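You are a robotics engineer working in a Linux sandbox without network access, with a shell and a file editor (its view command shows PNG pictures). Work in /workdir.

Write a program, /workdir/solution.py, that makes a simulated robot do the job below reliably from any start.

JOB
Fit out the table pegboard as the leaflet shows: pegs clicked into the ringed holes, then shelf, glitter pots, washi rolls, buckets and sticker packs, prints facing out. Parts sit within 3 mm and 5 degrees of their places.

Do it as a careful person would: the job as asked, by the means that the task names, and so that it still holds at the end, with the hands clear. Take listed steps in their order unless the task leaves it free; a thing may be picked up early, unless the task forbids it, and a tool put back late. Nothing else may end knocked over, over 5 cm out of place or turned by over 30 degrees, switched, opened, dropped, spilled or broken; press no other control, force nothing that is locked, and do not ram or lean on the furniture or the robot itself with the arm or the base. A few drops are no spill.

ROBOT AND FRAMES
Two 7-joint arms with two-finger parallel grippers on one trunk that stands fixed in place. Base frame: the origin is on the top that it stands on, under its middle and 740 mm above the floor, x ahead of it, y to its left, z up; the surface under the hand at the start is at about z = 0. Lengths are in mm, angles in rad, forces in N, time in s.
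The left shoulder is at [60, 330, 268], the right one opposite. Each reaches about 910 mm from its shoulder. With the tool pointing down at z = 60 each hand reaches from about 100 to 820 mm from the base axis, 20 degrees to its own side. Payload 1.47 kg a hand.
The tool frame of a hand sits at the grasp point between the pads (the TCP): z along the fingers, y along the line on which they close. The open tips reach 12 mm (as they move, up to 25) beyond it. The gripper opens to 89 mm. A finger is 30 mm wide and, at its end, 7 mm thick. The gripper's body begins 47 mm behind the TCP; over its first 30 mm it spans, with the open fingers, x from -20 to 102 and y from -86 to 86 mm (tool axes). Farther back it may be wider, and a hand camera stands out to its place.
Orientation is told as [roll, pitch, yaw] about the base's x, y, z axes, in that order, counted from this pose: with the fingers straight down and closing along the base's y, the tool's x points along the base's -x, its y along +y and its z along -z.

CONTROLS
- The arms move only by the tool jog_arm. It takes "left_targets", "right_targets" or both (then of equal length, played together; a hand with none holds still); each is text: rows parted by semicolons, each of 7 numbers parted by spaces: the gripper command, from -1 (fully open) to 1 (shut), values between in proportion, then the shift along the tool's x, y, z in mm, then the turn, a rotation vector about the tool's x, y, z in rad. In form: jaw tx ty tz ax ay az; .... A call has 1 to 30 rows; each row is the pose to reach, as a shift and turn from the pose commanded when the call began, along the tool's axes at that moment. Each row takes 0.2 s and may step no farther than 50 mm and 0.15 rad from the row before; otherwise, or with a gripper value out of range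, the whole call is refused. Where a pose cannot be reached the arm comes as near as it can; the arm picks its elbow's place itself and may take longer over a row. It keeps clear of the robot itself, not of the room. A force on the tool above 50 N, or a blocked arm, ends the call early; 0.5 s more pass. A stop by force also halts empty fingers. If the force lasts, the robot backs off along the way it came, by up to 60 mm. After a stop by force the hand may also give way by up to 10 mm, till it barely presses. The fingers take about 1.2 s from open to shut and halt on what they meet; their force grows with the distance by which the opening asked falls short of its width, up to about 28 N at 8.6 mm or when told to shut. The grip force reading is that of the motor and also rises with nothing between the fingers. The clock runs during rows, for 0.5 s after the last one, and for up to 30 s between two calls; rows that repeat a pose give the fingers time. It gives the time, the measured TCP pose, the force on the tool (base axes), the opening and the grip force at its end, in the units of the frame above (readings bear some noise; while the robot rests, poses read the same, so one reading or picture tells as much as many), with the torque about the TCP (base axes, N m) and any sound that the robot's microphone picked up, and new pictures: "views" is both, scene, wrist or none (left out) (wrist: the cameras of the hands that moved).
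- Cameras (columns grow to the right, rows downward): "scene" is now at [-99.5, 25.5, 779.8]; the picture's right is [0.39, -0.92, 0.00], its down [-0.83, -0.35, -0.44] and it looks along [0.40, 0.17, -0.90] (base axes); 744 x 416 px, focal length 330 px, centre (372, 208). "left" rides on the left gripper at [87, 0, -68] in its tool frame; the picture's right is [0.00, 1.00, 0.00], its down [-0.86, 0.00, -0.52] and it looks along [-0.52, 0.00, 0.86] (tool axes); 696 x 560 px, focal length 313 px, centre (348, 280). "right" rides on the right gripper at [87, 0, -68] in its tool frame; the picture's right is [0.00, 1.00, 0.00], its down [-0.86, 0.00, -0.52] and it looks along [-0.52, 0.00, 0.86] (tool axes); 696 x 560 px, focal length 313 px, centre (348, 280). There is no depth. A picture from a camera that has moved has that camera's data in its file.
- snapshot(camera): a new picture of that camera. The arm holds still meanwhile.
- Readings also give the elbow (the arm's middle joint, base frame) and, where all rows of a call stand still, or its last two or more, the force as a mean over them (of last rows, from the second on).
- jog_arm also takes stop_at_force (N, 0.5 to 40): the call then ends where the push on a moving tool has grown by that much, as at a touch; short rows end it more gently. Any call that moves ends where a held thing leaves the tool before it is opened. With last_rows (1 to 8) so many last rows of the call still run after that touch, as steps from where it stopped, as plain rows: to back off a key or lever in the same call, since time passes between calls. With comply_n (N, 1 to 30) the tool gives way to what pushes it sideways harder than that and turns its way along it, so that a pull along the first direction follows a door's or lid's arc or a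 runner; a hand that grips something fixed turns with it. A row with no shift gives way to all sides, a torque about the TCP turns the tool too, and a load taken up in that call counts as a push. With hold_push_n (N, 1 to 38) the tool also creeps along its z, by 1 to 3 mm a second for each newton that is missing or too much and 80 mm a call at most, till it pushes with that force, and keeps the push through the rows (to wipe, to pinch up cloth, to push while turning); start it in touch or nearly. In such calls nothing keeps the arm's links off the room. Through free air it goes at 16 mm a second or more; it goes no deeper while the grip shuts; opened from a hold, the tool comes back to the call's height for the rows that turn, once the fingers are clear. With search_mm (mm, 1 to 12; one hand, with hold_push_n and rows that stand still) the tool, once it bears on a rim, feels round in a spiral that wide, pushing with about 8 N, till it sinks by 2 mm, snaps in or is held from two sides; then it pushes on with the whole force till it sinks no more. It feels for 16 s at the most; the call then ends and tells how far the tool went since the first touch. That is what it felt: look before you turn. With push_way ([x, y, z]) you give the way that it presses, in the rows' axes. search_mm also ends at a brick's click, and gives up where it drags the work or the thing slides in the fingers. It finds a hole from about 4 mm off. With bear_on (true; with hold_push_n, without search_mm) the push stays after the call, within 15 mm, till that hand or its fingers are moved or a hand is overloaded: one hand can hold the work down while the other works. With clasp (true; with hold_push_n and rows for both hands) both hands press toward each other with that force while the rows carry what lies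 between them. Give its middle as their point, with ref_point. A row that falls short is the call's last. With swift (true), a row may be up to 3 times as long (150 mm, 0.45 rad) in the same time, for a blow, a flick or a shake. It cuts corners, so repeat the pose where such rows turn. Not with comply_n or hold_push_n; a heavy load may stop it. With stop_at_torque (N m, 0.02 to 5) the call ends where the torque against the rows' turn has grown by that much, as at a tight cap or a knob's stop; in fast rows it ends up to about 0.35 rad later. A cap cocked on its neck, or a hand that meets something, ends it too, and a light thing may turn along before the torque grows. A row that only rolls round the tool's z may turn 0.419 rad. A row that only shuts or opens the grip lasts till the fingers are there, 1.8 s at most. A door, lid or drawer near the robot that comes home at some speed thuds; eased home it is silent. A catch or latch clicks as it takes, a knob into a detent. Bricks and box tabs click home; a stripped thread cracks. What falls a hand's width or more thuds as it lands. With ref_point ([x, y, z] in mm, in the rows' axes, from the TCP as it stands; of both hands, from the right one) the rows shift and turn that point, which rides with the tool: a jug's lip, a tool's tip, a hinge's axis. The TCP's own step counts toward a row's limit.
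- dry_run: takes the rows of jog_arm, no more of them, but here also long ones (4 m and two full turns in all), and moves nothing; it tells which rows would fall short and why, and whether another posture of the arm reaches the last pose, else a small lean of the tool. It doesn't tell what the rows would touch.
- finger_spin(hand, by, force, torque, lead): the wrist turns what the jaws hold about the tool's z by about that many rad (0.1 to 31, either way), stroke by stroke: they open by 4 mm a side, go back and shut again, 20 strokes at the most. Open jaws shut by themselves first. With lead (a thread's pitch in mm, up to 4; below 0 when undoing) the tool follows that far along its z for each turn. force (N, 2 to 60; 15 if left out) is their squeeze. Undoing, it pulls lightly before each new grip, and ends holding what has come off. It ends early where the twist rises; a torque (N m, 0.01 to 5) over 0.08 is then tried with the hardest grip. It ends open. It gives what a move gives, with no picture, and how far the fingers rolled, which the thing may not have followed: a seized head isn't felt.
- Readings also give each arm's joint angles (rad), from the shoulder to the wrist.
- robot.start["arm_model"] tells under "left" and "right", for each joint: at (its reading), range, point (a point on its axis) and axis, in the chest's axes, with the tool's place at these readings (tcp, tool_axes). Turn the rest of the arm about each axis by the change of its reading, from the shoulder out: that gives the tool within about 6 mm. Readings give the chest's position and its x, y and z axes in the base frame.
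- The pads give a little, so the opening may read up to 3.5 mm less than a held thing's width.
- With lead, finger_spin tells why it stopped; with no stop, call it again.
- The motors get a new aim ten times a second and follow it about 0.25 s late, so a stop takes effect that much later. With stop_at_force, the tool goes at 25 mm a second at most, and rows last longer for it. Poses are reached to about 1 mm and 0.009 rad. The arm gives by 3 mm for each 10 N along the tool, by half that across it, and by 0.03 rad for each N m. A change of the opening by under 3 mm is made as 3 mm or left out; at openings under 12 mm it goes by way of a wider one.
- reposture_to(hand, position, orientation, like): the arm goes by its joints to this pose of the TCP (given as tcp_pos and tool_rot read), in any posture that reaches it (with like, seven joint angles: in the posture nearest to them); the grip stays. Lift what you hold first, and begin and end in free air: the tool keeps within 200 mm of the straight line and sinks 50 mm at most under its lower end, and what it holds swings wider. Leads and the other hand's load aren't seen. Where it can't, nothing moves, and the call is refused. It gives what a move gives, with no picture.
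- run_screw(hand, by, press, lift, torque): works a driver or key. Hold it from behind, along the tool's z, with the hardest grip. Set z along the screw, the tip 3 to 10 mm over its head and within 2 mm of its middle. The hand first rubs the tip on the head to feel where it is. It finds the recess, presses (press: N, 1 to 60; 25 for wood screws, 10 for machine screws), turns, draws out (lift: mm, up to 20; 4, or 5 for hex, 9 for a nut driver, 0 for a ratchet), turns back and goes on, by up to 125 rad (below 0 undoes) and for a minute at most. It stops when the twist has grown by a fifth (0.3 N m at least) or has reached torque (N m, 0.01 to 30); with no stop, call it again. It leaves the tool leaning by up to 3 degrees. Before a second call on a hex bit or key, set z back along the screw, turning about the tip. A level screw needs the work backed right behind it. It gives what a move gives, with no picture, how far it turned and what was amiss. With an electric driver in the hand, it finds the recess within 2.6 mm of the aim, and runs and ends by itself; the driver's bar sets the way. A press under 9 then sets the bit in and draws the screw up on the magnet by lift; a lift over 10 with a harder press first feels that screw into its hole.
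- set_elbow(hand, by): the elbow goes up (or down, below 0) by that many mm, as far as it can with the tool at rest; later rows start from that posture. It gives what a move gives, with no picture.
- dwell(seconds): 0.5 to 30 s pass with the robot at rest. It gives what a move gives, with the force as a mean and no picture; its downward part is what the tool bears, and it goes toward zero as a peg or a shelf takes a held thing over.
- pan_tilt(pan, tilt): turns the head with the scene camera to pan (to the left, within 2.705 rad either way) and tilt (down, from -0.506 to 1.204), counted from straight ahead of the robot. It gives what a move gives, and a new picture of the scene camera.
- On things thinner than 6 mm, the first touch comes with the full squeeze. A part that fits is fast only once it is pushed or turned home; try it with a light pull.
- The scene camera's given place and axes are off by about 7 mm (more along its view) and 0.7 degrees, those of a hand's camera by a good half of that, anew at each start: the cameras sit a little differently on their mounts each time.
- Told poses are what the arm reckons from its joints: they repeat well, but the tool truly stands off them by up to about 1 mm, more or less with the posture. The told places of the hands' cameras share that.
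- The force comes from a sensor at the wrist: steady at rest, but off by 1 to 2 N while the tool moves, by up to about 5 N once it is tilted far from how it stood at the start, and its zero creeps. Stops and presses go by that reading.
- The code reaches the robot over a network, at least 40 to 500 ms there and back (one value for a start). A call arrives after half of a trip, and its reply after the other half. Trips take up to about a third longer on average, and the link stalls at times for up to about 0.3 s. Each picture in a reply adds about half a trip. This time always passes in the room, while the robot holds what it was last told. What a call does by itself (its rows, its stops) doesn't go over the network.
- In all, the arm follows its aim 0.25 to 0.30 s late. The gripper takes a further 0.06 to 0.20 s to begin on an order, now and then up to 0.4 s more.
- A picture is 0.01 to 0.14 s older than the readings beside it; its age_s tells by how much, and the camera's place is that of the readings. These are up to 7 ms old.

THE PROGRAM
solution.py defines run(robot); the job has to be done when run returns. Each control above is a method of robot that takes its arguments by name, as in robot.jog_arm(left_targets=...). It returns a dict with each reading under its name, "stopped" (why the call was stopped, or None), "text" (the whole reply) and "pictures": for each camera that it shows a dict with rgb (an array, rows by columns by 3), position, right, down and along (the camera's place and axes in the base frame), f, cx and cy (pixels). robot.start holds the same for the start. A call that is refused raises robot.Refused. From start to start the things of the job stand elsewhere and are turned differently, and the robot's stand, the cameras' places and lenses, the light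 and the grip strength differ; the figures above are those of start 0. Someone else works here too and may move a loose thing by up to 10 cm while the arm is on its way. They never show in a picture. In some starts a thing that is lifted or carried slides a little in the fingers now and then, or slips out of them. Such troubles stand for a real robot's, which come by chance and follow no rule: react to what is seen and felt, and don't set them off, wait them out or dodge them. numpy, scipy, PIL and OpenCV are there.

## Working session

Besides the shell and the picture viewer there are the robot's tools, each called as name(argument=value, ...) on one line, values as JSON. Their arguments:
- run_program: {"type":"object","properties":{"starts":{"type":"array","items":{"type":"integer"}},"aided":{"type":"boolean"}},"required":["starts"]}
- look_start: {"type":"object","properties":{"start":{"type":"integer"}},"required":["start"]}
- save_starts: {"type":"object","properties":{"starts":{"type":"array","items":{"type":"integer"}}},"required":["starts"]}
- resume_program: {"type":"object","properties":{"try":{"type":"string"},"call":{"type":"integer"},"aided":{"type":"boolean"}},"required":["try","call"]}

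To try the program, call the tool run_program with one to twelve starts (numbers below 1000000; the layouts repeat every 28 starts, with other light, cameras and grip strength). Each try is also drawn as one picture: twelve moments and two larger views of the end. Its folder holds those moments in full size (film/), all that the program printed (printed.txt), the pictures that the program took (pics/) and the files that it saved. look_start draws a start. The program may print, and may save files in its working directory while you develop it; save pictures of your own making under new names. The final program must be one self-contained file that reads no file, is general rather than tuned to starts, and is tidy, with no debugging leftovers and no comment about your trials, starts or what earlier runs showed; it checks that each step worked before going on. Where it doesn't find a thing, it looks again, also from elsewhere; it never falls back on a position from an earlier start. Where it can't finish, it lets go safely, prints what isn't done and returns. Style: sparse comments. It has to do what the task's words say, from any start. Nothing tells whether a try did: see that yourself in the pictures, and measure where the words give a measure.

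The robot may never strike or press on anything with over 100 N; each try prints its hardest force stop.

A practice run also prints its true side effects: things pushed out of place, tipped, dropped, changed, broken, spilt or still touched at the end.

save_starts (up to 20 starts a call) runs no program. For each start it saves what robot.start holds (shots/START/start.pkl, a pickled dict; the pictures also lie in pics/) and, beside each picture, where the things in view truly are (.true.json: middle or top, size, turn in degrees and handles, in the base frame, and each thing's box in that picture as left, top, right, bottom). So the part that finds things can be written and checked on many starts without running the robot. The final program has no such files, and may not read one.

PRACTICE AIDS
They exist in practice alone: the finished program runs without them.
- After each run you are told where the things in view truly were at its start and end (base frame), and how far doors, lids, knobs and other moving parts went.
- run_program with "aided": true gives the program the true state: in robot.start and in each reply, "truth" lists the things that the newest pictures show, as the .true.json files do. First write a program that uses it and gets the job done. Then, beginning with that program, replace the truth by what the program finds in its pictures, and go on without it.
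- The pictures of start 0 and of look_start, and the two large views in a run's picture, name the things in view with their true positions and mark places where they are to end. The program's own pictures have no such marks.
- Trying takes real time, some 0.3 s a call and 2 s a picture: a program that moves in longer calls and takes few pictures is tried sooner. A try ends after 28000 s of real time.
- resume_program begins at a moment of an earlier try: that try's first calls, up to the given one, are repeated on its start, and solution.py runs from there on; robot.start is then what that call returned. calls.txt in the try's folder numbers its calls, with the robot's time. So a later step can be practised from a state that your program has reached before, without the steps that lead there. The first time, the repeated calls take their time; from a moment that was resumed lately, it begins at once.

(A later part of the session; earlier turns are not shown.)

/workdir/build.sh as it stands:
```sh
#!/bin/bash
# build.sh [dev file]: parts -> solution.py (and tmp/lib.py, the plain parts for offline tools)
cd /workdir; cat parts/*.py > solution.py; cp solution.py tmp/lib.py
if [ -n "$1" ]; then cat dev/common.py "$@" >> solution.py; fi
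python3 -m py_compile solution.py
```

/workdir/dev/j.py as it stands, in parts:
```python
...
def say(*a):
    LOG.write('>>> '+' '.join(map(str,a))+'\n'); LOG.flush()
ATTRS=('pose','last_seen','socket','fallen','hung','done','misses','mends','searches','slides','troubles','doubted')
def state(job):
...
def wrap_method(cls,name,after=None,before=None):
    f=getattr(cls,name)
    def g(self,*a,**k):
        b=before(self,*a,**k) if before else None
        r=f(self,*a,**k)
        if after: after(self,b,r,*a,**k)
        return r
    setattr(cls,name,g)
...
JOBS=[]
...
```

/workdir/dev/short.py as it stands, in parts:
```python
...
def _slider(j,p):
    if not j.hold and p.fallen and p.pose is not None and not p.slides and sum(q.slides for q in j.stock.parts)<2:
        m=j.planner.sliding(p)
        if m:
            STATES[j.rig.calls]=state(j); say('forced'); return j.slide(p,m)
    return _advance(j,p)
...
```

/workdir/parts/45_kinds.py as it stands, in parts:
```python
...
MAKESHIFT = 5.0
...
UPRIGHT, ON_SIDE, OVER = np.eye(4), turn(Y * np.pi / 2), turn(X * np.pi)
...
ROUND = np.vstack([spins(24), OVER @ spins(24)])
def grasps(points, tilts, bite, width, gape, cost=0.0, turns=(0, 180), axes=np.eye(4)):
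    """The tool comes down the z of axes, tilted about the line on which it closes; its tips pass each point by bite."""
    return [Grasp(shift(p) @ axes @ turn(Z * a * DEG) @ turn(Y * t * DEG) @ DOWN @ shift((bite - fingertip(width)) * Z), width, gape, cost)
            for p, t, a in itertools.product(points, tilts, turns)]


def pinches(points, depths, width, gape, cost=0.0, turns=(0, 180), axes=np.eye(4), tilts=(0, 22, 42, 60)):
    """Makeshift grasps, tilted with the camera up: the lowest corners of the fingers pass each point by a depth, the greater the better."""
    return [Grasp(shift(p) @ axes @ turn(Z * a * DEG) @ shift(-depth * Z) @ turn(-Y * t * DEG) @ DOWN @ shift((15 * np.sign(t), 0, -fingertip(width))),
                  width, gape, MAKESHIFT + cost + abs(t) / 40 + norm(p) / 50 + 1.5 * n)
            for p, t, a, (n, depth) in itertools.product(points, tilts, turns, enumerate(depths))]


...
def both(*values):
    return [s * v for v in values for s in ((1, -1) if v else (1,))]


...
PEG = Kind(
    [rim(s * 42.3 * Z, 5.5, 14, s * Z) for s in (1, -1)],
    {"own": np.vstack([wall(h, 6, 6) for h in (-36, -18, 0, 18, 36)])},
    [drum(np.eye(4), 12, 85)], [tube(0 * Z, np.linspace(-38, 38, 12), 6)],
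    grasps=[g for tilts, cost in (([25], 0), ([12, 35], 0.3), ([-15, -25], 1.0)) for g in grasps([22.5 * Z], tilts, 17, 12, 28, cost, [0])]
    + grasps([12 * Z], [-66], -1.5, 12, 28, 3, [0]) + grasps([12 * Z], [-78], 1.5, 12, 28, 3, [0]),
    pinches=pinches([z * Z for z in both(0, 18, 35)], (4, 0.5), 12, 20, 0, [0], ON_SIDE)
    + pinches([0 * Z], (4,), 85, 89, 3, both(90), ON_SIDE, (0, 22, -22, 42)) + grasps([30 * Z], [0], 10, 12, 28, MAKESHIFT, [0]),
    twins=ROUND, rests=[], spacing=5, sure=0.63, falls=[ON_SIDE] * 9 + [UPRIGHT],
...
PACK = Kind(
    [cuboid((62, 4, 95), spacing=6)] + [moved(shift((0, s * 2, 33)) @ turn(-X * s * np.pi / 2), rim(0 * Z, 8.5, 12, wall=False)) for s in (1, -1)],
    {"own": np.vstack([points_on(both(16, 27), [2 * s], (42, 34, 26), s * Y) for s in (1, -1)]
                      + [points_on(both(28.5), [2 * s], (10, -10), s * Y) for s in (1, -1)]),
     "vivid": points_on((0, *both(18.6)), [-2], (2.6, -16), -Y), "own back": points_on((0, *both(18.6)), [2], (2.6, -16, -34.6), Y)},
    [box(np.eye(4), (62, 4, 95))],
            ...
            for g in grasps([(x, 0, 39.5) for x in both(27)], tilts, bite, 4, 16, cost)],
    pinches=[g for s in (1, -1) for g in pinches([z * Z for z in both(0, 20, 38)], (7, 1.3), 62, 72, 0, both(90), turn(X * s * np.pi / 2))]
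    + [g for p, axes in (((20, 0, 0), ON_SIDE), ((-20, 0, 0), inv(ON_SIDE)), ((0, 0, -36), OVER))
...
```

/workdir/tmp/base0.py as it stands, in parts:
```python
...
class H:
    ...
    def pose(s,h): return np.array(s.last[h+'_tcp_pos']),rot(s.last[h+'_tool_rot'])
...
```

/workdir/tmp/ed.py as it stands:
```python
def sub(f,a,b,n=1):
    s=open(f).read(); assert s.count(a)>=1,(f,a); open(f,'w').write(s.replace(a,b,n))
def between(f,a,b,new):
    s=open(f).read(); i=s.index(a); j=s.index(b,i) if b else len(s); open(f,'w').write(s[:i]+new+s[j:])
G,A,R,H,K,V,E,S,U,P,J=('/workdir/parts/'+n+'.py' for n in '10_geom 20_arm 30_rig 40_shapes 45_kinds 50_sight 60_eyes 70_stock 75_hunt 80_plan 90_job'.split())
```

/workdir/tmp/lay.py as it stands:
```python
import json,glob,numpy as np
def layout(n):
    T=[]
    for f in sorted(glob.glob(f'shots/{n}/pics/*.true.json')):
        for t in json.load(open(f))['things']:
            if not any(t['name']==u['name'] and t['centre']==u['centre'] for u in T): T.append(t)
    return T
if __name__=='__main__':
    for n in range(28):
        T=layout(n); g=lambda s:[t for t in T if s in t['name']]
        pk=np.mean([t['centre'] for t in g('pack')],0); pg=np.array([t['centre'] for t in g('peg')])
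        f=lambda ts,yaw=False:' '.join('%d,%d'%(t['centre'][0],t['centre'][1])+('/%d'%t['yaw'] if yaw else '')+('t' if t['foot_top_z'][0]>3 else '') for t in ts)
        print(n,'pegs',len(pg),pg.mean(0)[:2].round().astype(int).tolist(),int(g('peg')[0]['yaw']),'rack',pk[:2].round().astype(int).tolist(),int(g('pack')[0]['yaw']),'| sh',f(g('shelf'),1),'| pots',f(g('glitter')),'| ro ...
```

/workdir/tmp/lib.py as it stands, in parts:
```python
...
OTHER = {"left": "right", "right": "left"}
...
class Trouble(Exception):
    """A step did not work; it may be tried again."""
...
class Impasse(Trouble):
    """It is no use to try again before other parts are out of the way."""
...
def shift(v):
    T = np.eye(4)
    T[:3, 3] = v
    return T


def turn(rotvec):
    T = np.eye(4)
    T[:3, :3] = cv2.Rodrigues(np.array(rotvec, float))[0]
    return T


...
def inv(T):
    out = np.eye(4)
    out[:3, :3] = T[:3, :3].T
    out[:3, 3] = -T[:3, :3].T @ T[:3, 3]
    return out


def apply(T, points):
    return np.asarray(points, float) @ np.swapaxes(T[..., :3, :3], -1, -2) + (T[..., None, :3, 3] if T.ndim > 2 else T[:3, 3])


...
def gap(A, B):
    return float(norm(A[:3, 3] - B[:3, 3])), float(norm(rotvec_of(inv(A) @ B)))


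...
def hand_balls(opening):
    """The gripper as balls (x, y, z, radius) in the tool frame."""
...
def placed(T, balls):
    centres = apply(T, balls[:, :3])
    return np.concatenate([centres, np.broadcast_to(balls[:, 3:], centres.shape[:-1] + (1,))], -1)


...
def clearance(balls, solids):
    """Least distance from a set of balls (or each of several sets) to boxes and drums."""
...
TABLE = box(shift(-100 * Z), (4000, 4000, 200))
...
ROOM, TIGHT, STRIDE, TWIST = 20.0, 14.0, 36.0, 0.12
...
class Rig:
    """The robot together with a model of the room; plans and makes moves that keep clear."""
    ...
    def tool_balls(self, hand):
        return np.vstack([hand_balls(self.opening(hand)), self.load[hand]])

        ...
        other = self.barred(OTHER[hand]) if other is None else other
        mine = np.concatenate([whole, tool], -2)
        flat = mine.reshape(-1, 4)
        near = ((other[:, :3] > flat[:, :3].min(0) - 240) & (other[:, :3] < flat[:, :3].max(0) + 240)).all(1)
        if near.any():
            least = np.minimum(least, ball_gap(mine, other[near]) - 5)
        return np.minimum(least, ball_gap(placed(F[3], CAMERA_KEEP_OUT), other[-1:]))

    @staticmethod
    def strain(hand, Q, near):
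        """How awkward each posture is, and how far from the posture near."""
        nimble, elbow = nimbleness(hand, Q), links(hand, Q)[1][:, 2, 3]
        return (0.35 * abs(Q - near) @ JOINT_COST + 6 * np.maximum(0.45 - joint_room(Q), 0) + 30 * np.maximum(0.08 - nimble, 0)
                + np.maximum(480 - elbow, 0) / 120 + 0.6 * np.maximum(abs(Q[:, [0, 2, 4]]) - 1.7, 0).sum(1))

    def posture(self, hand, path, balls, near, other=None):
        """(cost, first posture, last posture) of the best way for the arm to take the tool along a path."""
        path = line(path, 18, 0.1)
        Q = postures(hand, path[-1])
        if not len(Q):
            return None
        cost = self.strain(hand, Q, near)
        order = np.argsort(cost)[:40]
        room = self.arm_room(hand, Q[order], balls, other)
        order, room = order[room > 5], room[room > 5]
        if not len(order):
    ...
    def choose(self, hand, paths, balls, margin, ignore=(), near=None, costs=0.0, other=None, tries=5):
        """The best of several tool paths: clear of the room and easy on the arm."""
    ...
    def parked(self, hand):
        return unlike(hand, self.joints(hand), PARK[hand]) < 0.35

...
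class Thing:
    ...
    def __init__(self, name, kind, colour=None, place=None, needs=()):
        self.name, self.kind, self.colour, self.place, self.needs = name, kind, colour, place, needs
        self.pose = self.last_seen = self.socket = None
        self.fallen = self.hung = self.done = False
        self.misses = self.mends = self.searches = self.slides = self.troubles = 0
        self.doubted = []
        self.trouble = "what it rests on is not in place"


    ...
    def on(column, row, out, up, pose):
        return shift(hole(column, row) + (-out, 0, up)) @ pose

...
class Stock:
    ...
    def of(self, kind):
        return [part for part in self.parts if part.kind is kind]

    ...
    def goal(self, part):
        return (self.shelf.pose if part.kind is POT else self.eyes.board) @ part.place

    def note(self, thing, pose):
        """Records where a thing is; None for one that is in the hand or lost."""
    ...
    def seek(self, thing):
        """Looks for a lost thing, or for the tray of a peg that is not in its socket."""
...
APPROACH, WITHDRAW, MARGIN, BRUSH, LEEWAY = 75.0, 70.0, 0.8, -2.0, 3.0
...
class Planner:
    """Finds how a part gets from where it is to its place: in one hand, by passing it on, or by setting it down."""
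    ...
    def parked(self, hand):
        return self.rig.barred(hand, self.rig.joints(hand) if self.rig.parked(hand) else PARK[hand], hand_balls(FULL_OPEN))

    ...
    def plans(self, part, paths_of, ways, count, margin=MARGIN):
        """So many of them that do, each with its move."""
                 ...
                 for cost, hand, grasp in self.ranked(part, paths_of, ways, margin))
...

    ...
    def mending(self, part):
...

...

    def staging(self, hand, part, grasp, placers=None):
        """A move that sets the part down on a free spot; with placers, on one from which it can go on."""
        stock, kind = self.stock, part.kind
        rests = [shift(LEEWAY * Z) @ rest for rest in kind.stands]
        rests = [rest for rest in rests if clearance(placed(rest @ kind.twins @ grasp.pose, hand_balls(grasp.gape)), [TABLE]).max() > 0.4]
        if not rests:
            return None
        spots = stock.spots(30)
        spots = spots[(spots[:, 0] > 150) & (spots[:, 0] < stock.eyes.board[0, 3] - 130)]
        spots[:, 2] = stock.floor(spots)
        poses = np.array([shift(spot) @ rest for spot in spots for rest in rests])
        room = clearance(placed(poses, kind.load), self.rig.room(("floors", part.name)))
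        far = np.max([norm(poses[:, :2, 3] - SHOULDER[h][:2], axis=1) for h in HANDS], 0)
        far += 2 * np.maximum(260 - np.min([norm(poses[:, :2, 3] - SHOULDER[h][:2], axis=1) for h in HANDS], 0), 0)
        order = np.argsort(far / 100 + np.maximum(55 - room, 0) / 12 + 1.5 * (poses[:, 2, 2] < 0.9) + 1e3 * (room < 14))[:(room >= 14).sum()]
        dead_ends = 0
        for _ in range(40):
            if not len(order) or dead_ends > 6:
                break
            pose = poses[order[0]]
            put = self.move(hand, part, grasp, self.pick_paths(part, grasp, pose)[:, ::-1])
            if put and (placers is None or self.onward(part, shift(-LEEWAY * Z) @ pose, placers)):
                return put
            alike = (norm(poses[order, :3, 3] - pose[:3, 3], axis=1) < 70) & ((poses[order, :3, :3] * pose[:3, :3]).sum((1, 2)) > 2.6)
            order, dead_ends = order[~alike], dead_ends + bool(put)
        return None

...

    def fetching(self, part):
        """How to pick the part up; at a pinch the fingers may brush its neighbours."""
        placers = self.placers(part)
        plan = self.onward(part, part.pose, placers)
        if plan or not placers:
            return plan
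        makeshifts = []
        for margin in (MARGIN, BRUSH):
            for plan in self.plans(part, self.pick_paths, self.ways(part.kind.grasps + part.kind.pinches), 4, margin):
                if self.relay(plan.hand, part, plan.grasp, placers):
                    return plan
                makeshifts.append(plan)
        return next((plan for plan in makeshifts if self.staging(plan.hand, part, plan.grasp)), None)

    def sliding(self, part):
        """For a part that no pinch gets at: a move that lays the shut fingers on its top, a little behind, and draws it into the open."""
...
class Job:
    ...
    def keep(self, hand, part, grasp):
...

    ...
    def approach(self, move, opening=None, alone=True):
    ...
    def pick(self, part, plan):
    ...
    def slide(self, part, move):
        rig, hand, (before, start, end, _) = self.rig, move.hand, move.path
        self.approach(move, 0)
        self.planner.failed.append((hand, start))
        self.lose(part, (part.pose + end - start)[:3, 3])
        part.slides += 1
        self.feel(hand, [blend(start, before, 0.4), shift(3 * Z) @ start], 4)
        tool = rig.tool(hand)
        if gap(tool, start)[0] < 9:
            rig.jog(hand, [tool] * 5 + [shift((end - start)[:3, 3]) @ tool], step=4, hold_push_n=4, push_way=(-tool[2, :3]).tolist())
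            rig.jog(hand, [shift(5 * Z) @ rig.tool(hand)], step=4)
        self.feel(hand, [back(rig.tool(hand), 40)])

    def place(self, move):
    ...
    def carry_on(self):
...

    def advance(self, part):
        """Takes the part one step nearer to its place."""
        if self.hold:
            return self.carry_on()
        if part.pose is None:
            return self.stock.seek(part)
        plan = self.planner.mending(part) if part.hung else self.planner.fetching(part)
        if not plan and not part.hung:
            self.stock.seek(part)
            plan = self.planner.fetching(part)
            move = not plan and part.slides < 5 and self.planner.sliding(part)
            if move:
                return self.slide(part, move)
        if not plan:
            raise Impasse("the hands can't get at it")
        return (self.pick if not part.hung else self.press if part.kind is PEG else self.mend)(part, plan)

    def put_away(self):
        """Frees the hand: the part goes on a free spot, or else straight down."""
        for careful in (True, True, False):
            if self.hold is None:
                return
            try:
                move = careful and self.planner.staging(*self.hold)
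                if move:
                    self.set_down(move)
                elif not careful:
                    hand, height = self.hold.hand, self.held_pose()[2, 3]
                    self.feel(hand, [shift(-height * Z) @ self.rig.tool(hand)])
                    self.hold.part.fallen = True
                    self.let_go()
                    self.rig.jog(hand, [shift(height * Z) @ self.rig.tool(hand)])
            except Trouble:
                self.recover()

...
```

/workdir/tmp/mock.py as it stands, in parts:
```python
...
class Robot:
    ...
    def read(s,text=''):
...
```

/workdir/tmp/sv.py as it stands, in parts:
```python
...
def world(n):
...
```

```bash
cd /workdir && cat parts/75_hunt.py
```

```text
# ---------------------------------------------------------------- hunting for a lost part

class Lead(namedtuple("Lead", "merit pose")):
    def __gt__(self, other):
        return self.merit > other.merit


NO_LEAD = Lead(0.0, None)
MAP_X, MAP_Y = np.arange(-622.0, 32, 4), np.arange(-640.0, 556, 4)
WILD = (3, 2.5, 2, 1.5, 1.1, 0.7)
AROUND = np.arange(-170.0, 171, 2)


class Hunt:
    """Maps where the table shows edges of the part's colour that no known thing accounts for, and tries the part there in all poses."""

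    def __init__(self, stock, part, views=()):
        self.stock, self.part, self.views, self.dismissed = stock, part, [], []
        self.random = stock.rig.random
        self.points = apply(stock.eyes.board, np.array(list(itertools.product(MAP_X, MAP_Y, [-LOWEST_ROW]))))
        self.points[:, 2] = stock.floor(self.points) + 8
        self.last_seen = apply(stock.eyes.board, -300 * X) if part.last_seen is None else part.last_seen
        self.odds = np.where(self.points[:, 0] > 40, 1, 0.2) / (1 + (norm((self.points - self.last_seen)[:, :2], axis=1) / 300) ** 2)
        self.marks, self.weights, self.shown, self.fresh = np.zeros((4, len(self.points)))
        for view in views:
            self.add(view)

    def blurred(self, values, width):
        return cv2.GaussianBlur(values.reshape(len(MAP_X), -1), (0, 0), width / 4).ravel()

    def add(self, view):
        rig, eye = self.stock.rig, view.pose[:3, 3]
        distance = norm(self.points - eye, axis=1)
        seen = np.flatnonzero(view.sees(self.points) & (distance < 600))
        free = cast(eye, unit(self.points[seen] - eye), rig.room(["floors"]) + TRUNK + list(COLUMN.values()), 4) - distance[seen]
        self.shown[seen] += (300 / distance[seen]) ** 4 * (free > -25)
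        seen = seen[free > 12]
        energy = sum((slope ** 2).sum(2) for slope in view.slopes) / view.level ** 2
        edges = (energy / (energy + 0.06 ** 2)) ** 2 * cv2.dilate(view.tint(self.part.colour), np.ones((5, 5)))
        marks = sample(cv2.GaussianBlur(edges, (0, 0), 1.6), view.pixels(apply(inv(view.pose), self.points[seen])))
        self.marks[seen] += marks * (300 / distance[seen]) ** 2
        self.weights[seen] += (300 / distance[seen]) ** 2
        self.fresh[seen] = 1
        self.views = self.views[-3:] + [view]

    def settler(self, spot):
        """What lets poses near a spot down onto whatever is there."""
        stock, kind, top = self.stock, self.part.kind, spot[2] + 70
        above = [part.name for part in stock.parts if part.hung and part.kind not in (SHELF, POT)]
        origins = np.dstack([*np.meshgrid(spot[0] + AROUND, spot[1] + AROUND, indexing="ij"), np.full((len(AROUND),) * 2, top)])
        balls = kind.load[::len(kind.load) // 60 + 1]
        radii = np.minimum(balls[:, 3] / 1.2, kind.solids[0][1].min())
        heights = top - cast(origins, -Z, stock.rig.room(("board", "surroundings", *above)))
        heights = cv2.dilate(heights, cv2.getStructuringElement(cv2.MORPH_ELLIPSE, (int(radii.min() / 3) * 2 + 1,) * 2))

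        def settle(poses):
            centres = apply(poses, balls[:, :3])
            i, j = (np.searchsorted(AROUND[:-1] + 1, centres[..., axis] - spot[axis]) for axis in (0, 1))
            poses[:, 2, 3] += (heights[i, j] + radii - centres[..., 2]).max(1)
            return poses

        return settle

    def seeds(self, spot, views, count=16000):
        """The likeliest ways in which the part may lie near a spot: let down much as it would rest, or leaning anyhow."""
        kind, colour, random = self.part.kind, self.part.colour, self.random
        settle, views, size = self.settler(spot), [view.softened() for view in views], norm(kind.load[:, :3], axis=1).max()

        def ground(poses):
            low = apply(poses, kind.edges[::5, :3])[..., 2].min(1) - spot[2]
            poses[:, 2, 3] += np.clip(low, -10, 18) - low
            return poses

        for slants, lower, rounds in (((0, 0, 0.15, 0.4), settle, (1.6, 1.1, 0.7)), ((3,), ground, WILD)):
            poses = np.array(kind.falls)[random.integers(len(kind.falls), size=count)]
            tilts = random.normal(0, 1, (count, 3)) * (1, 1, 0) * random.choice(slants, (count, 1))
            poses[:, :3, :3] = Rotation.from_rotvec(tilts).as_matrix() @ about(2, random.uniform(0, 2 * np.pi, count)) @ poses[:, :3, :3]
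            poses[:, :3, 3] = spot + random.normal(0, 10 + 0.35 * size, (count, 3))
            poses = poses[np.argsort(-likeness(kind, colour, lower(poses), views, False))[:count // 4]]
            for scale in rounds:
                poses = lower(jitter(poses[np.argsort(-likeness(kind, colour, poses, views))[:int(100 + 80 * scale)]], FALLEN * scale, 7, random))
            yield poses

    def suspicion(self, pose, views):
        """Rims and ledges look much like a peg, but were there from the start; they pass for a pack's edges only from one side."""
        stock, kind, hiders = self.stock, self.part.kind, self.stock.hiders(self.part)
        if kind is PEG:
            views = [view for view in stock.first_views if view.sees(pose[None, :3, 3])[0] and norm((view.pose - pose)[:3, 3]) < 560]
            return max(np.sqrt(outline_score(PEG, pose[None], views, hiders)[0]) - 0.27, 0) if views else 0.05
        if kind is PACK:
            *_, second, best = sorted([0, *(outline_score(PACK, pose[None], [view], hiders)[0] for view in views)])
            points = apply(pose, PACK.edges[:, :3])
            return 0.16 * max(0.75 - second / (best + 0.01), 0) + 0.015 * np.clip(np.median(stock.floor(points) - points[:, 2]) - 2, 0, 10)
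        return 0

    def search(self, spot, views):
        """The best lead near a spot. Known things of the part's colour count for little, save the block, on which a peg may lie."""
        stock, part, hiders = self.stock, self.part, self.stock.hiders(self.part)
        alike = [solid for thing in (*stock.trays, *stock.parts) if thing.colour == part.colour
                 for solid in stock.rig.solids.get(thing.name, ())[:4 if part.kind is PEG and thing is stock.peg_tray else None]]
        views = sorted((view for view in views if view.sees(spot[None])[0]), key=lambda v: norm(v.pose[:3, 3] - spot) + 300 * v.covered(spot, hiders))
        if not views:
            return NO_LEAD
        views, standing = views[:3], stock.seeds(part, spot, 50)
        standing = standing[norm(standing[:, :2, 3] - spot[:2], axis=1) < 110]
        wary = [view.wary(part.colour, alike) for view in views]
        matches = [match for seeds in self.seeds(spot, wary) for match in stock.matches(part, seeds, wary, 2)]
        if matches:
            matches += stock.matches(part, jitter(max(matches, key=lambda match: match[0])[2][None], FALLEN * (3, 3, 3, 1, 1, 1), 1500, self.random), wary, 1)
        matches = [(likely - self.suspicion(pose, views), seen, pose) for likely, seen, pose in matches]
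        matches += stock.matches(part, standing, [view.wary(part.colour) for view in views], 1)
        return max((Lead(likely * min(seen / 0.8, 1) ** 0.3 - 0.03 * sum(norm(pose[:3, 3] - p) < 15 for p in part.doubted), pose)
                    for likely, seen, pose in matches), default=NO_LEAD)

    def leads(self, count=3):
        """Tries the most marked spots of those that were shown since the last time."""
        strength = self.blurred(self.marks / (self.weights + 0.25), 14) * np.sqrt(self.odds) * (self.blurred(self.fresh, 10) > 0.2)
        self.fresh[:], spots = 0, []
        while len(spots) < count:
            for spot in self.dismissed + spots:
                strength[norm(self.points - spot, axis=1) < 55] = 0
            if strength.max() < 0.02:
                break
            spots.append(self.points[strength.argmax()])
        return [self.search(spot, self.views) for spot in spots]

    def look(self, target, elevations, distance, unlike=()):
        view = self.stock.eyes.look_from(target, elevations, distance, unlike=unlike)
        if view:
            self.add(view)
        return [view] if view else []

    def verify(self, spot):
        """Looks closely from two sides."""
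        stock, part = self.stock, self.part
        views = self.look(spot, (70, 85, 55, 40, 25), 230)
        views += self.look(spot, (50, 65, 35, 22), 230, views)
        stock.review(views, True)
        self.dismissed.append(spot)
        lead = self.search(spot, views)
        if lead.merit < part.kind.sure - 0.04:
            return NO_LEAD
        likely = likeness(part.kind, part.colour, lead.pose[None], views, True, stock.hiders(part))[0]
        return Lead(lead.merit, stock.levelled(part, likely, lead.pose, views))

    def run(self):
        """The part's pose, or None. A pack, which is easily mistaken, is taken early only where it shows clearly."""
        stock, part, leads, closer_looks, best = self.stock, self.part, [], 0, NO_LEAD
        if part.kind is POT and stock.shelf.hung and norm(self.last_seen - stock.shelf.pose[:3, 3]) < 130:
            middle = apply(stock.shelf.pose, 25 * Z)
            self.look(middle, (50, 35), 260, self.look(middle, (50, 35), 260))
            leads += [self.search(apply(stock.shelf.pose, (x, 0, 25)), self.views) for x in (-60, 0, 60)]
        below = self.points[(norm(self.points - self.last_seen, axis=1) + 1e3 * (self.points[:, 0] > stock.eyes.board[0, 3] - 80)).argmin()]
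        views = self.look(below, (80, 88, 68, 55), 330)
        views += self.look(below, (50, 40, 62), 330, views)
        stock.review(views)
        leads.append(self.search(below, views))
        if part.kind is PEG and stock.peg_tray.pose is not None:
            leads.append(self.search(apply(stock.peg_tray.pose @ BLOCK, 30 * Z), views))
        for look in range(9):
            leads += self.leads()
            bar = 0.74 - 0.05 * look if part.kind is PACK else 0
            while closer_looks < 3 + look // 2 and best.merit <= bar:
                lead = max((lead for lead in leads if lead.merit and all(norm(lead.pose[:3, 3] - spot) > 25 for spot in self.dismissed)), default=NO_LEAD)
                if lead.merit < part.kind.sure - 0.025 * look:
                    break
                closer_looks += 1
                best = max(best, self.verify(lead.pose[:3, 3]))
            if best.merit > bar:
                break
            target = self.points[self.blurred(self.odds * np.exp(-3 * self.shown), 70).argmax()]
            self.look(target, (65, 80, 50, 35, 20), 330)
            self.shown += norm(self.points - target, axis=1) < 110
        return best.pose
```

```bash
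cd /workdir && cat > tmp/e.py <<'EOF'
from ed import *
sub(K,'''    + pinches([0 * Z], (4,), 85, 89, 3, both(90), ON_SIDE, (0, 22, -22, 42)) + grasps([30 * Z], [0], 10, 12, 28, MAKESHIFT, [0]),''',
'''    + pinches([y * Y for y in both(0, 11, 15)], (3.5, -1), 85, 89, 2.5, [90], ON_SIDE, (0,)) + grasps([30 * Z], [0], 10, 12, 28, MAKESHIFT, [0]),''')
sub(K,'(7, 1.3), 62, 72','(4.4, 1.3), 62, 72')
sub(P,'''            for plan in self.plans(part, self.pick_paths, self.ways(part.kind.grasps + part.kind.pinches), 4, margin):
''','''            for plan in self.picks(part, 4, margin):
''')
sub(P,'''    def fetching(self, part):''','''    def picks(self, part, count, margin=MARGIN):
        return self.plans(part, self.pick_paths, self.ways(part.kind.grasps + part.kind.pinches), count, margin)

    def fetching(self, part):''')
s=open(P).read()
s+='''
    def hindrance(self, part):
        """A loose neighbour without which the hands would get at the part."""
        solids, loose = self.rig.solids, [other for other in self.stock.parts if other.pose is not None and not other.hung and other.socket is None]
        near = sorted((other for other in loose if 0 < gap(other.pose, part.pose)[0] < 170), key=lambda other: gap(other.pose, part.pose)[0])
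        for count, other in enumerate(near, 1):
            self.rig.solids = {**solids, **{gone.name: [] for gone in near[:count]}}
            free = any(self.picks(part, 1)) or self.sliding(part)
            self.rig.solids = solids
            if free:
                return other
        return None

    def setting_aside(self, part):
        """A pick from which the part can be put on a free spot."""
        ways = [way for way in self.ways(part.kind.grasps + part.kind.pinches) if self.rests(part.kind, way[2])]
        return next((plan for plan in self.plans(part, self.pick_paths, ways, 4) if self.staging(plan.hand, part, plan.grasp)), None)
'''
open(P,'w').write(s)
sub(P,'''    def staging(self, hand, part, grasp, placers=None):
        """A move that sets the part down on a free spot; with placers, on one from which it can go on."""
        stock, kind = self.stock, part.kind
        rests = [shift(LEEWAY * Z) @ rest for rest in kind.stands]
        rests = [rest for rest in rests if clearance(placed(rest @ kind.twins @ grasp.pose, hand_balls(grasp.gape)), [TABLE]).max() > 0.4]
''','''    @staticmethod
    def rests(kind, grasp):
        """The poses, just over the table, in which a thing so held can be let go."""
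        poses = shift(LEEWAY * Z) @ kind.stands
        return [pose for pose in poses if clearance(placed(pose @ kind.twins @ grasp.pose, hand_balls(grasp.gape)), [TABLE]).max() > 0.4]

    def staging(self, hand, part, grasp, placers=None):
        """A move that sets the part down on a free spot; with placers, on one from which it can go on."""
        stock, kind, rests = self.stock, part.kind, self.rests(part.kind, grasp)
''')
between(J,'    def advance(self, part):','    def put_away(self):','''    def uncover(self, part):
        """Draws a part that can't be picked up into the open, or takes up a thing that is in the way."""
        part.shifts += 1
        move = self.planner.sliding(part)
        if move:
            return self.slide(part, move)
        other = self.planner.hindrance(part)
        plan = other and self.planner.setting_aside(other)
        if not plan:
            raise Impasse("the hands can't get at it")
        self.pick(other, plan)

    def advance(self, part):
        """Takes the part one step nearer to its place."""
        if self.hold:
            return self.carry_on() if self.hold.part is part else self.put_away()
        if part.pose is None:
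            return self.stock.seek(part)
        plan = self.planner.mending(part) if part.hung else self.planner.fetching(part)
        if not plan and not part.hung:
            self.stock.seek(part)
            plan = self.planner.fetching(part)
            if not plan and part.shifts < 8:
                return self.uncover(part)
        if not plan:
            raise Impasse("the hands can't get at it")
        return (self.pick if not part.hung else self.press if part.kind is PEG else self.mend)(part, plan)

''')
sub(J,'''        part.slides += 1
''','')
sub(S,'self.slides','self.shifts')
sub('/workdir/dev/j.py',"'slides'","'shifts'")
EOF
cd tmp && python e.py && cd .. && sed -i 's/not p.slides and sum(q.slides/not p.shifts and sum(q.shifts/' dev/short.py && ./build.sh dev/j.py && cat > tmp/nk.py <<'EOF'
from sv import *
gi=lambda p,g:next((f'{n}{i}' for n,l in (('g',p.kind.grasps),('p',p.kind.pinches)) for i,x in enumerate(l) if x is g),'?')
AY,AX=turn(X*np.pi/2),ON_SIDE
def nooks(S):
    R,B=S.rack_tray.pose,S.peg_tray.pose
    for x,y in ((114,-50),(121.5,0),(129,75),(129,0)): yield f'rack ch {x} {y}',R@shift((x,y,12))@AY
    yield 'rack front',R@shift((76,0,12))@AY
    yield 'block ch x',B@shift((128,45,12))@AY
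    for y in (111.5,119): yield f'block ch y{y}',B@shift((60,y,12))@AX
    yield 'rim in',R@shift((-60,119,12))@AX
    yield 'rim out side',R@shift((-30,136.5,6))@AX
    yield 'rim out far',R@shift((146.5,60,6))@AY
    yield 'rim out far B',B@shift((146.5,-60,6))@AY
for n in map(int,sys.argv[1:]):
    rig,eyes,S=world(n); P=Planner(rig,S); pegs=S.of(PEG)
    for p in pegs[:8]: p.socket=None; p.hung=True; S.note(p,S.goal(p))
    p=pegs[8]; p.socket=None; p.fallen=True; keep={k:k.pose for k in S.parts}
    for name,T in nooks(S):
        for k,q in keep.items(): S.note(k,q)
        S.note(p,T); o=f'{n} {name:16} x{T[0,3]-eyes.board[0,3]:.0f}'; t0=time.time()
        for step in range(4):
            pl=P.fetching(p); mv=None if pl else P.sliding(p)
            if pl or mv: o+=f" | {pl.hand[0]}{pl.cost:.1f} {gi(p,pl.grasp)} w{pl.grasp.width}" if pl else f' | slide {(mv.path[2]-mv.path[1])[:2,3].round()}'; break
            h=P.hindrance(p); a=h and P.setting_aside(h)
            o+=f" | {h and h.name} {a and gi(h,a.grasp)}"
            if not a: break
            put=P.staging(a.hand,h,a.grasp); S.note(h,shift(-LEEWAY*Z)@put.path[1]@inv(a.grasp.pose)); o+=f' to {h.pose[:3,3].round()}'
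        print(o,f'{time.time()-t0:.0f}s',flush=True)
EOF
(OMP_NUM_THREADS=1 timeout 550 python tmp/nk.py 4 > tmp/nk4.txt 2>&1 &  OMP_NUM_THREADS=1 timeout 550 python tmp/nk.py 8 > tmp/nk8.txt 2>&1; wait); cat tmp/nk4.txt tmp/nk8.txt
```

```text
4 rack ch 114 -50  x-117 | star pack p62 to [ 276. -210.    2.] | slide [  5. -25.] 5s
4 rack ch 121.5 0  x-110 | star pack p62 to [ 276. -210.    2.] | slide [  5. -25.] 4s
4 rack ch 129 75   x-102 | r14.1 p29 w12 1s
4 rack ch 129 0    x-102 | star pack p62 to [ 276. -210.    2.] | r11.9 p0 w12 5s
4 rack front       x-155 | teal bucket g47 to [336. 390.  48.] | slide [-47. -71.] 7s
4 block ch x       x-137 | l12.4 p47 w85 2s
4 block ch y111.5  x-221 | r12.6 p47 w85 2s
4 block ch y119    x-224 | l11.8 p49 w85 2s
4 rim in           x-291 | r6.8 g5 w12 0s
4 rim out side     x-261 | l11.2 p48 w85 2s
4 rim out far      x-84 | dot pack p62 to [ 276. -210.    2.] | slide [17. 83.] 5s
4 rim out far B    x-89 | slide [-10.  49.] 2s
8 rack ch 114 -50  x-117 | teal bucket g25 to [276. 190.  48.] | star pack p10 to [336. -80.   8.] | r14.3 p45 w85 11s
8 rack ch 121.5 0  x-110 | star pack p30 to [186. 190.   2.] | slide [  5. -25.] 5s
8 rack ch 129 75   x-102 | l14.2 p29 w12 2s
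8 rack ch 129 0    x-102 | l17.1 p49 w85 2s
8 rack front       x-155 | r12.1 p42 w85 2s
8 block ch x       x-112 | l11.8 p47 w85 1s
8 block ch y111.5  x-185 | l12.2 p49 w85 1s
8 block ch y119    x-185 | l11.6 p49 w85 1s
8 rim in           x-291 | r6.8 g6 w12 0s
8 rim out side     x-261 | r12.2 p49 w85 2s
8 rim out far      x-84 | dot pack p30 to [186. 190.   2.] | slide [17. 83.] 5s
8 rim out far B    x-86 | l16.7 p45 w85 2s
```

```bash
cd /workdir && cat > dev/pegs.py <<'EOF'

_R=[None]; DROPS={}; CHOSEN=[]
def _plan(j,b,r,robot):
    _R[0]=R=np.random.default_rng(int(abs(robot.start['pictures']['scene']['f']*1e4+robot.start['pictures']['scene']['position'][0]*1e3))%2**31)
    pegs=j.stock.of(PEG); some=R.permutation(9)[:3]
    CHOSEN.extend([pegs[i] for i in some]+pegs[7:]+j.stock.of(PACK))
    for n,i in enumerate(some): DROPS[pegs[i].name]=n
    say('DROPS',DROPS)
wrap_method(Job,'__init__',after=_plan)
_work=Job.work_on
Job.work_on=lambda j,p,a:_work(j,p,a) if p.fallen and all(n.hung for n in p.needs) or p in CHOSEN and p.kind is PEG else None
Job.inspect=lambda j:None
_jog=Rig.jog
def _open(j):
    h=j.hold.hand; asked=j.rig.asked[h]; _jog(j.rig,h,opening=j.hold.grasp.gape+25,rest=5); _jog(j.rig,h,opening=asked,rest=5)
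    raise Trouble('dev drop')
def _dropjog(self,hand,path=(),opening=None,step=25.0,rest=0,**o):
    j=JOBS[0]
    if j.hold and j.hold.hand==hand and DROPS.get(j.hold.part.name)==0 and step==STRIDE+5:
        DROPS.pop(j.hold.part.name); k=int((.4+.6*_R[0].random())*len(path))+1
        _jog(self,hand,path[:k],step=step); _open(j)
    return _jog(self,hand,path,opening,step,rest,**o)
Rig.jog=_dropjog
CAP=3300
_put=Job.put_on
def _dropput(j,path):
    how=DROPS.pop(j.hold.part.name,None)
    if how is None: return _put(j,path)
    if how==2:
        R=_R[0]; K=j.stock.rack_tray.pose; h,part,g=j.hold
        for _ in range(12):
            T=K@shift((R.choice([121,121,121,72,150]),R.uniform(-60,60),R.uniform(125,150)))@turn(X*np.pi/2)
            m=j.rig.choose(h,np.array([[U,U] for U in T@ROUND@g.pose]),j.rig.tool_balls(h),8,other=j.planner.parked(OTHER[h]))
            if m:
                say('nook',apply(inv(K),T[:3,3]).round()); j.approach(m); break
    _open(j)
Job.put_on=_dropput
EOF
cat tmp/mock.py | head -50; ./build.sh dev/j.py && OMP_NUM_THREADS=1 timeout 500 python tmp/mock.py 4 'peg 1,star pack' 2>&1 | tail -15; ./build.sh dev/j.py dev/pegs.py
```

```text
import sys,os,pickle,time; sys.path.insert(0,'tmp'); sys.path.insert(0,'.')
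n=int(sys.argv[1]); kinds=sys.argv[2].split(',')
import sv
rig0,eyes0,S0=sv.world(n); st=pickle.load(open(f'shots/{n}/start.pkl','rb'))
os.chdir('tmp/mock'); exec(open('../../solution.py').read())
class Robot:
    class Refused(Exception): pass
    def __init__(s):
        s.q={h:np.array(st[h+'_joint angles']) for h in HANDS}; s.w=dict.fromkeys(HANDS,89.); s.t=0; s.start={**st,**s.read()}
        s.cam={h:eyes0.told[h] for h in HANDS}; s.start['pictures']={**st['pictures'],**{h:s.pic(h) for h in HANDS}}
    def read(s,text=''):
        r=dict(time=s.t,stopped=None,text=text)
        for h in HANDS:
            T=links(h,s.q[h])[3]; r.update({h+'_tcp_pos':T[:3,3].round(1).tolist(),h+'_tool_rot':Rotation.from_matrix(T[:3,:3]@LEVEL_TOOL).as_euler('xyz').tolist(),h+'_joint angles':s.q[h].round(3).tolist(),h+'_opening':s.w[h],h+'_contact_force':[0,0,0]})
        return r
    def pic(s,h):
        T=links(h,s.q[h])[3]@s.cam[h]; return {**st['pictures'][h],'position':T[:3,3],'right':T[:3,0],'along':T[:3,2]}
    def jog_arm(s,**a):
        for h in HANDS:
            if h+'_targets' in a:
                rows=np.array([r.split() for r in a[h+'_targets'].split(';')],float); T=links(h,s.q[h])[3]
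                assert len(rows)<=30; d=np.diff(np.vstack([0*rows[:1],rows]),axis=0); assert norm(d[:,1:4],axis=1).max()<50
                s.q[h]=follow(h,s.q[h][None],line([T]+[T@nudge(r[1:]) for r in rows],15,.05))[0][0,-1]; s.w[h]=(1-rows[-1,0])*44.5; s.t+=.2*len(rows)+.7
        return s.read('heard: snap' if 'hold_push_n' in a and np.random.rand()<.6 else '')
    def reposture_to(s,hand,position,orientation,like): s.q[hand]=np.array(like); s.t+=3; return s.read()
    def dwell(s,seconds): s.t+=seconds; return s.read()
    def snapshot(s,camera): return dict(pictures={camera:s.pic(camera)},text='')
def survey(S):
    S.eyes.put_board(eyes0.board)
    for t,u in zip([*S.trays,*S.parts],[*S0.trays,*S0.parts]): S.note(t,u.pose)
    for p in S.parts:
        if p.pose is None or not any(k in p.name for k in kinds): p.socket=None; p.hung=p.done=True; S.note(p,S.goal(p) if p.kind is PEG else None)
Stock.survey=survey
def keepstate(cls,name,result):
    f=getattr(cls,name)
    def g(self,*a):
        j=JOBS[0]; s=state(j); f(self,*a); restore(j,s); return result(self,*a)
    setattr(cls,name,g)
keepstate(Stock,'confirm',lambda *a:True); keepstate(Stock,'review',lambda *a:None); keepstate(Job,'measure',lambda *a:None)
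def chk(j,p,v): p.done=p.mends>0; return True
keepstate(Job,'check',chk)
Job.grips=lambda *a:True; Eyes.sight=lambda *a,**k:None
_seat=Job.seat
_feel=Job.feel
def feel(j,h,path,*a): return _feel(j,h,path,*a) or (j.hold is None and j.rig.asked[h]==0)
Job.feel=feel
dump=lambda *a,**k:None
def _sk(S,t): raise KeyboardInterrupt
Stock.seek=_sk
Stock.find=lambda *a:False
Not done: shelf (what it rests on is not in place).
Not done: gold pot (what it rests on is not in place).
Not done: pink pot (what it rests on is not in place).
Not done: blue pot (what it rests on is not in place).
Not done: black roll (what it rests on is not in place).
Not done: pink roll (what it rests on is not in place).
Not done: teal roll (what it rests on is not in place).
Not done: teal bucket (what it rests on is not in place).
Not done: red bucket (what it rests on is not in place).
Not done: dot pack (what it rests on is not in place).
```

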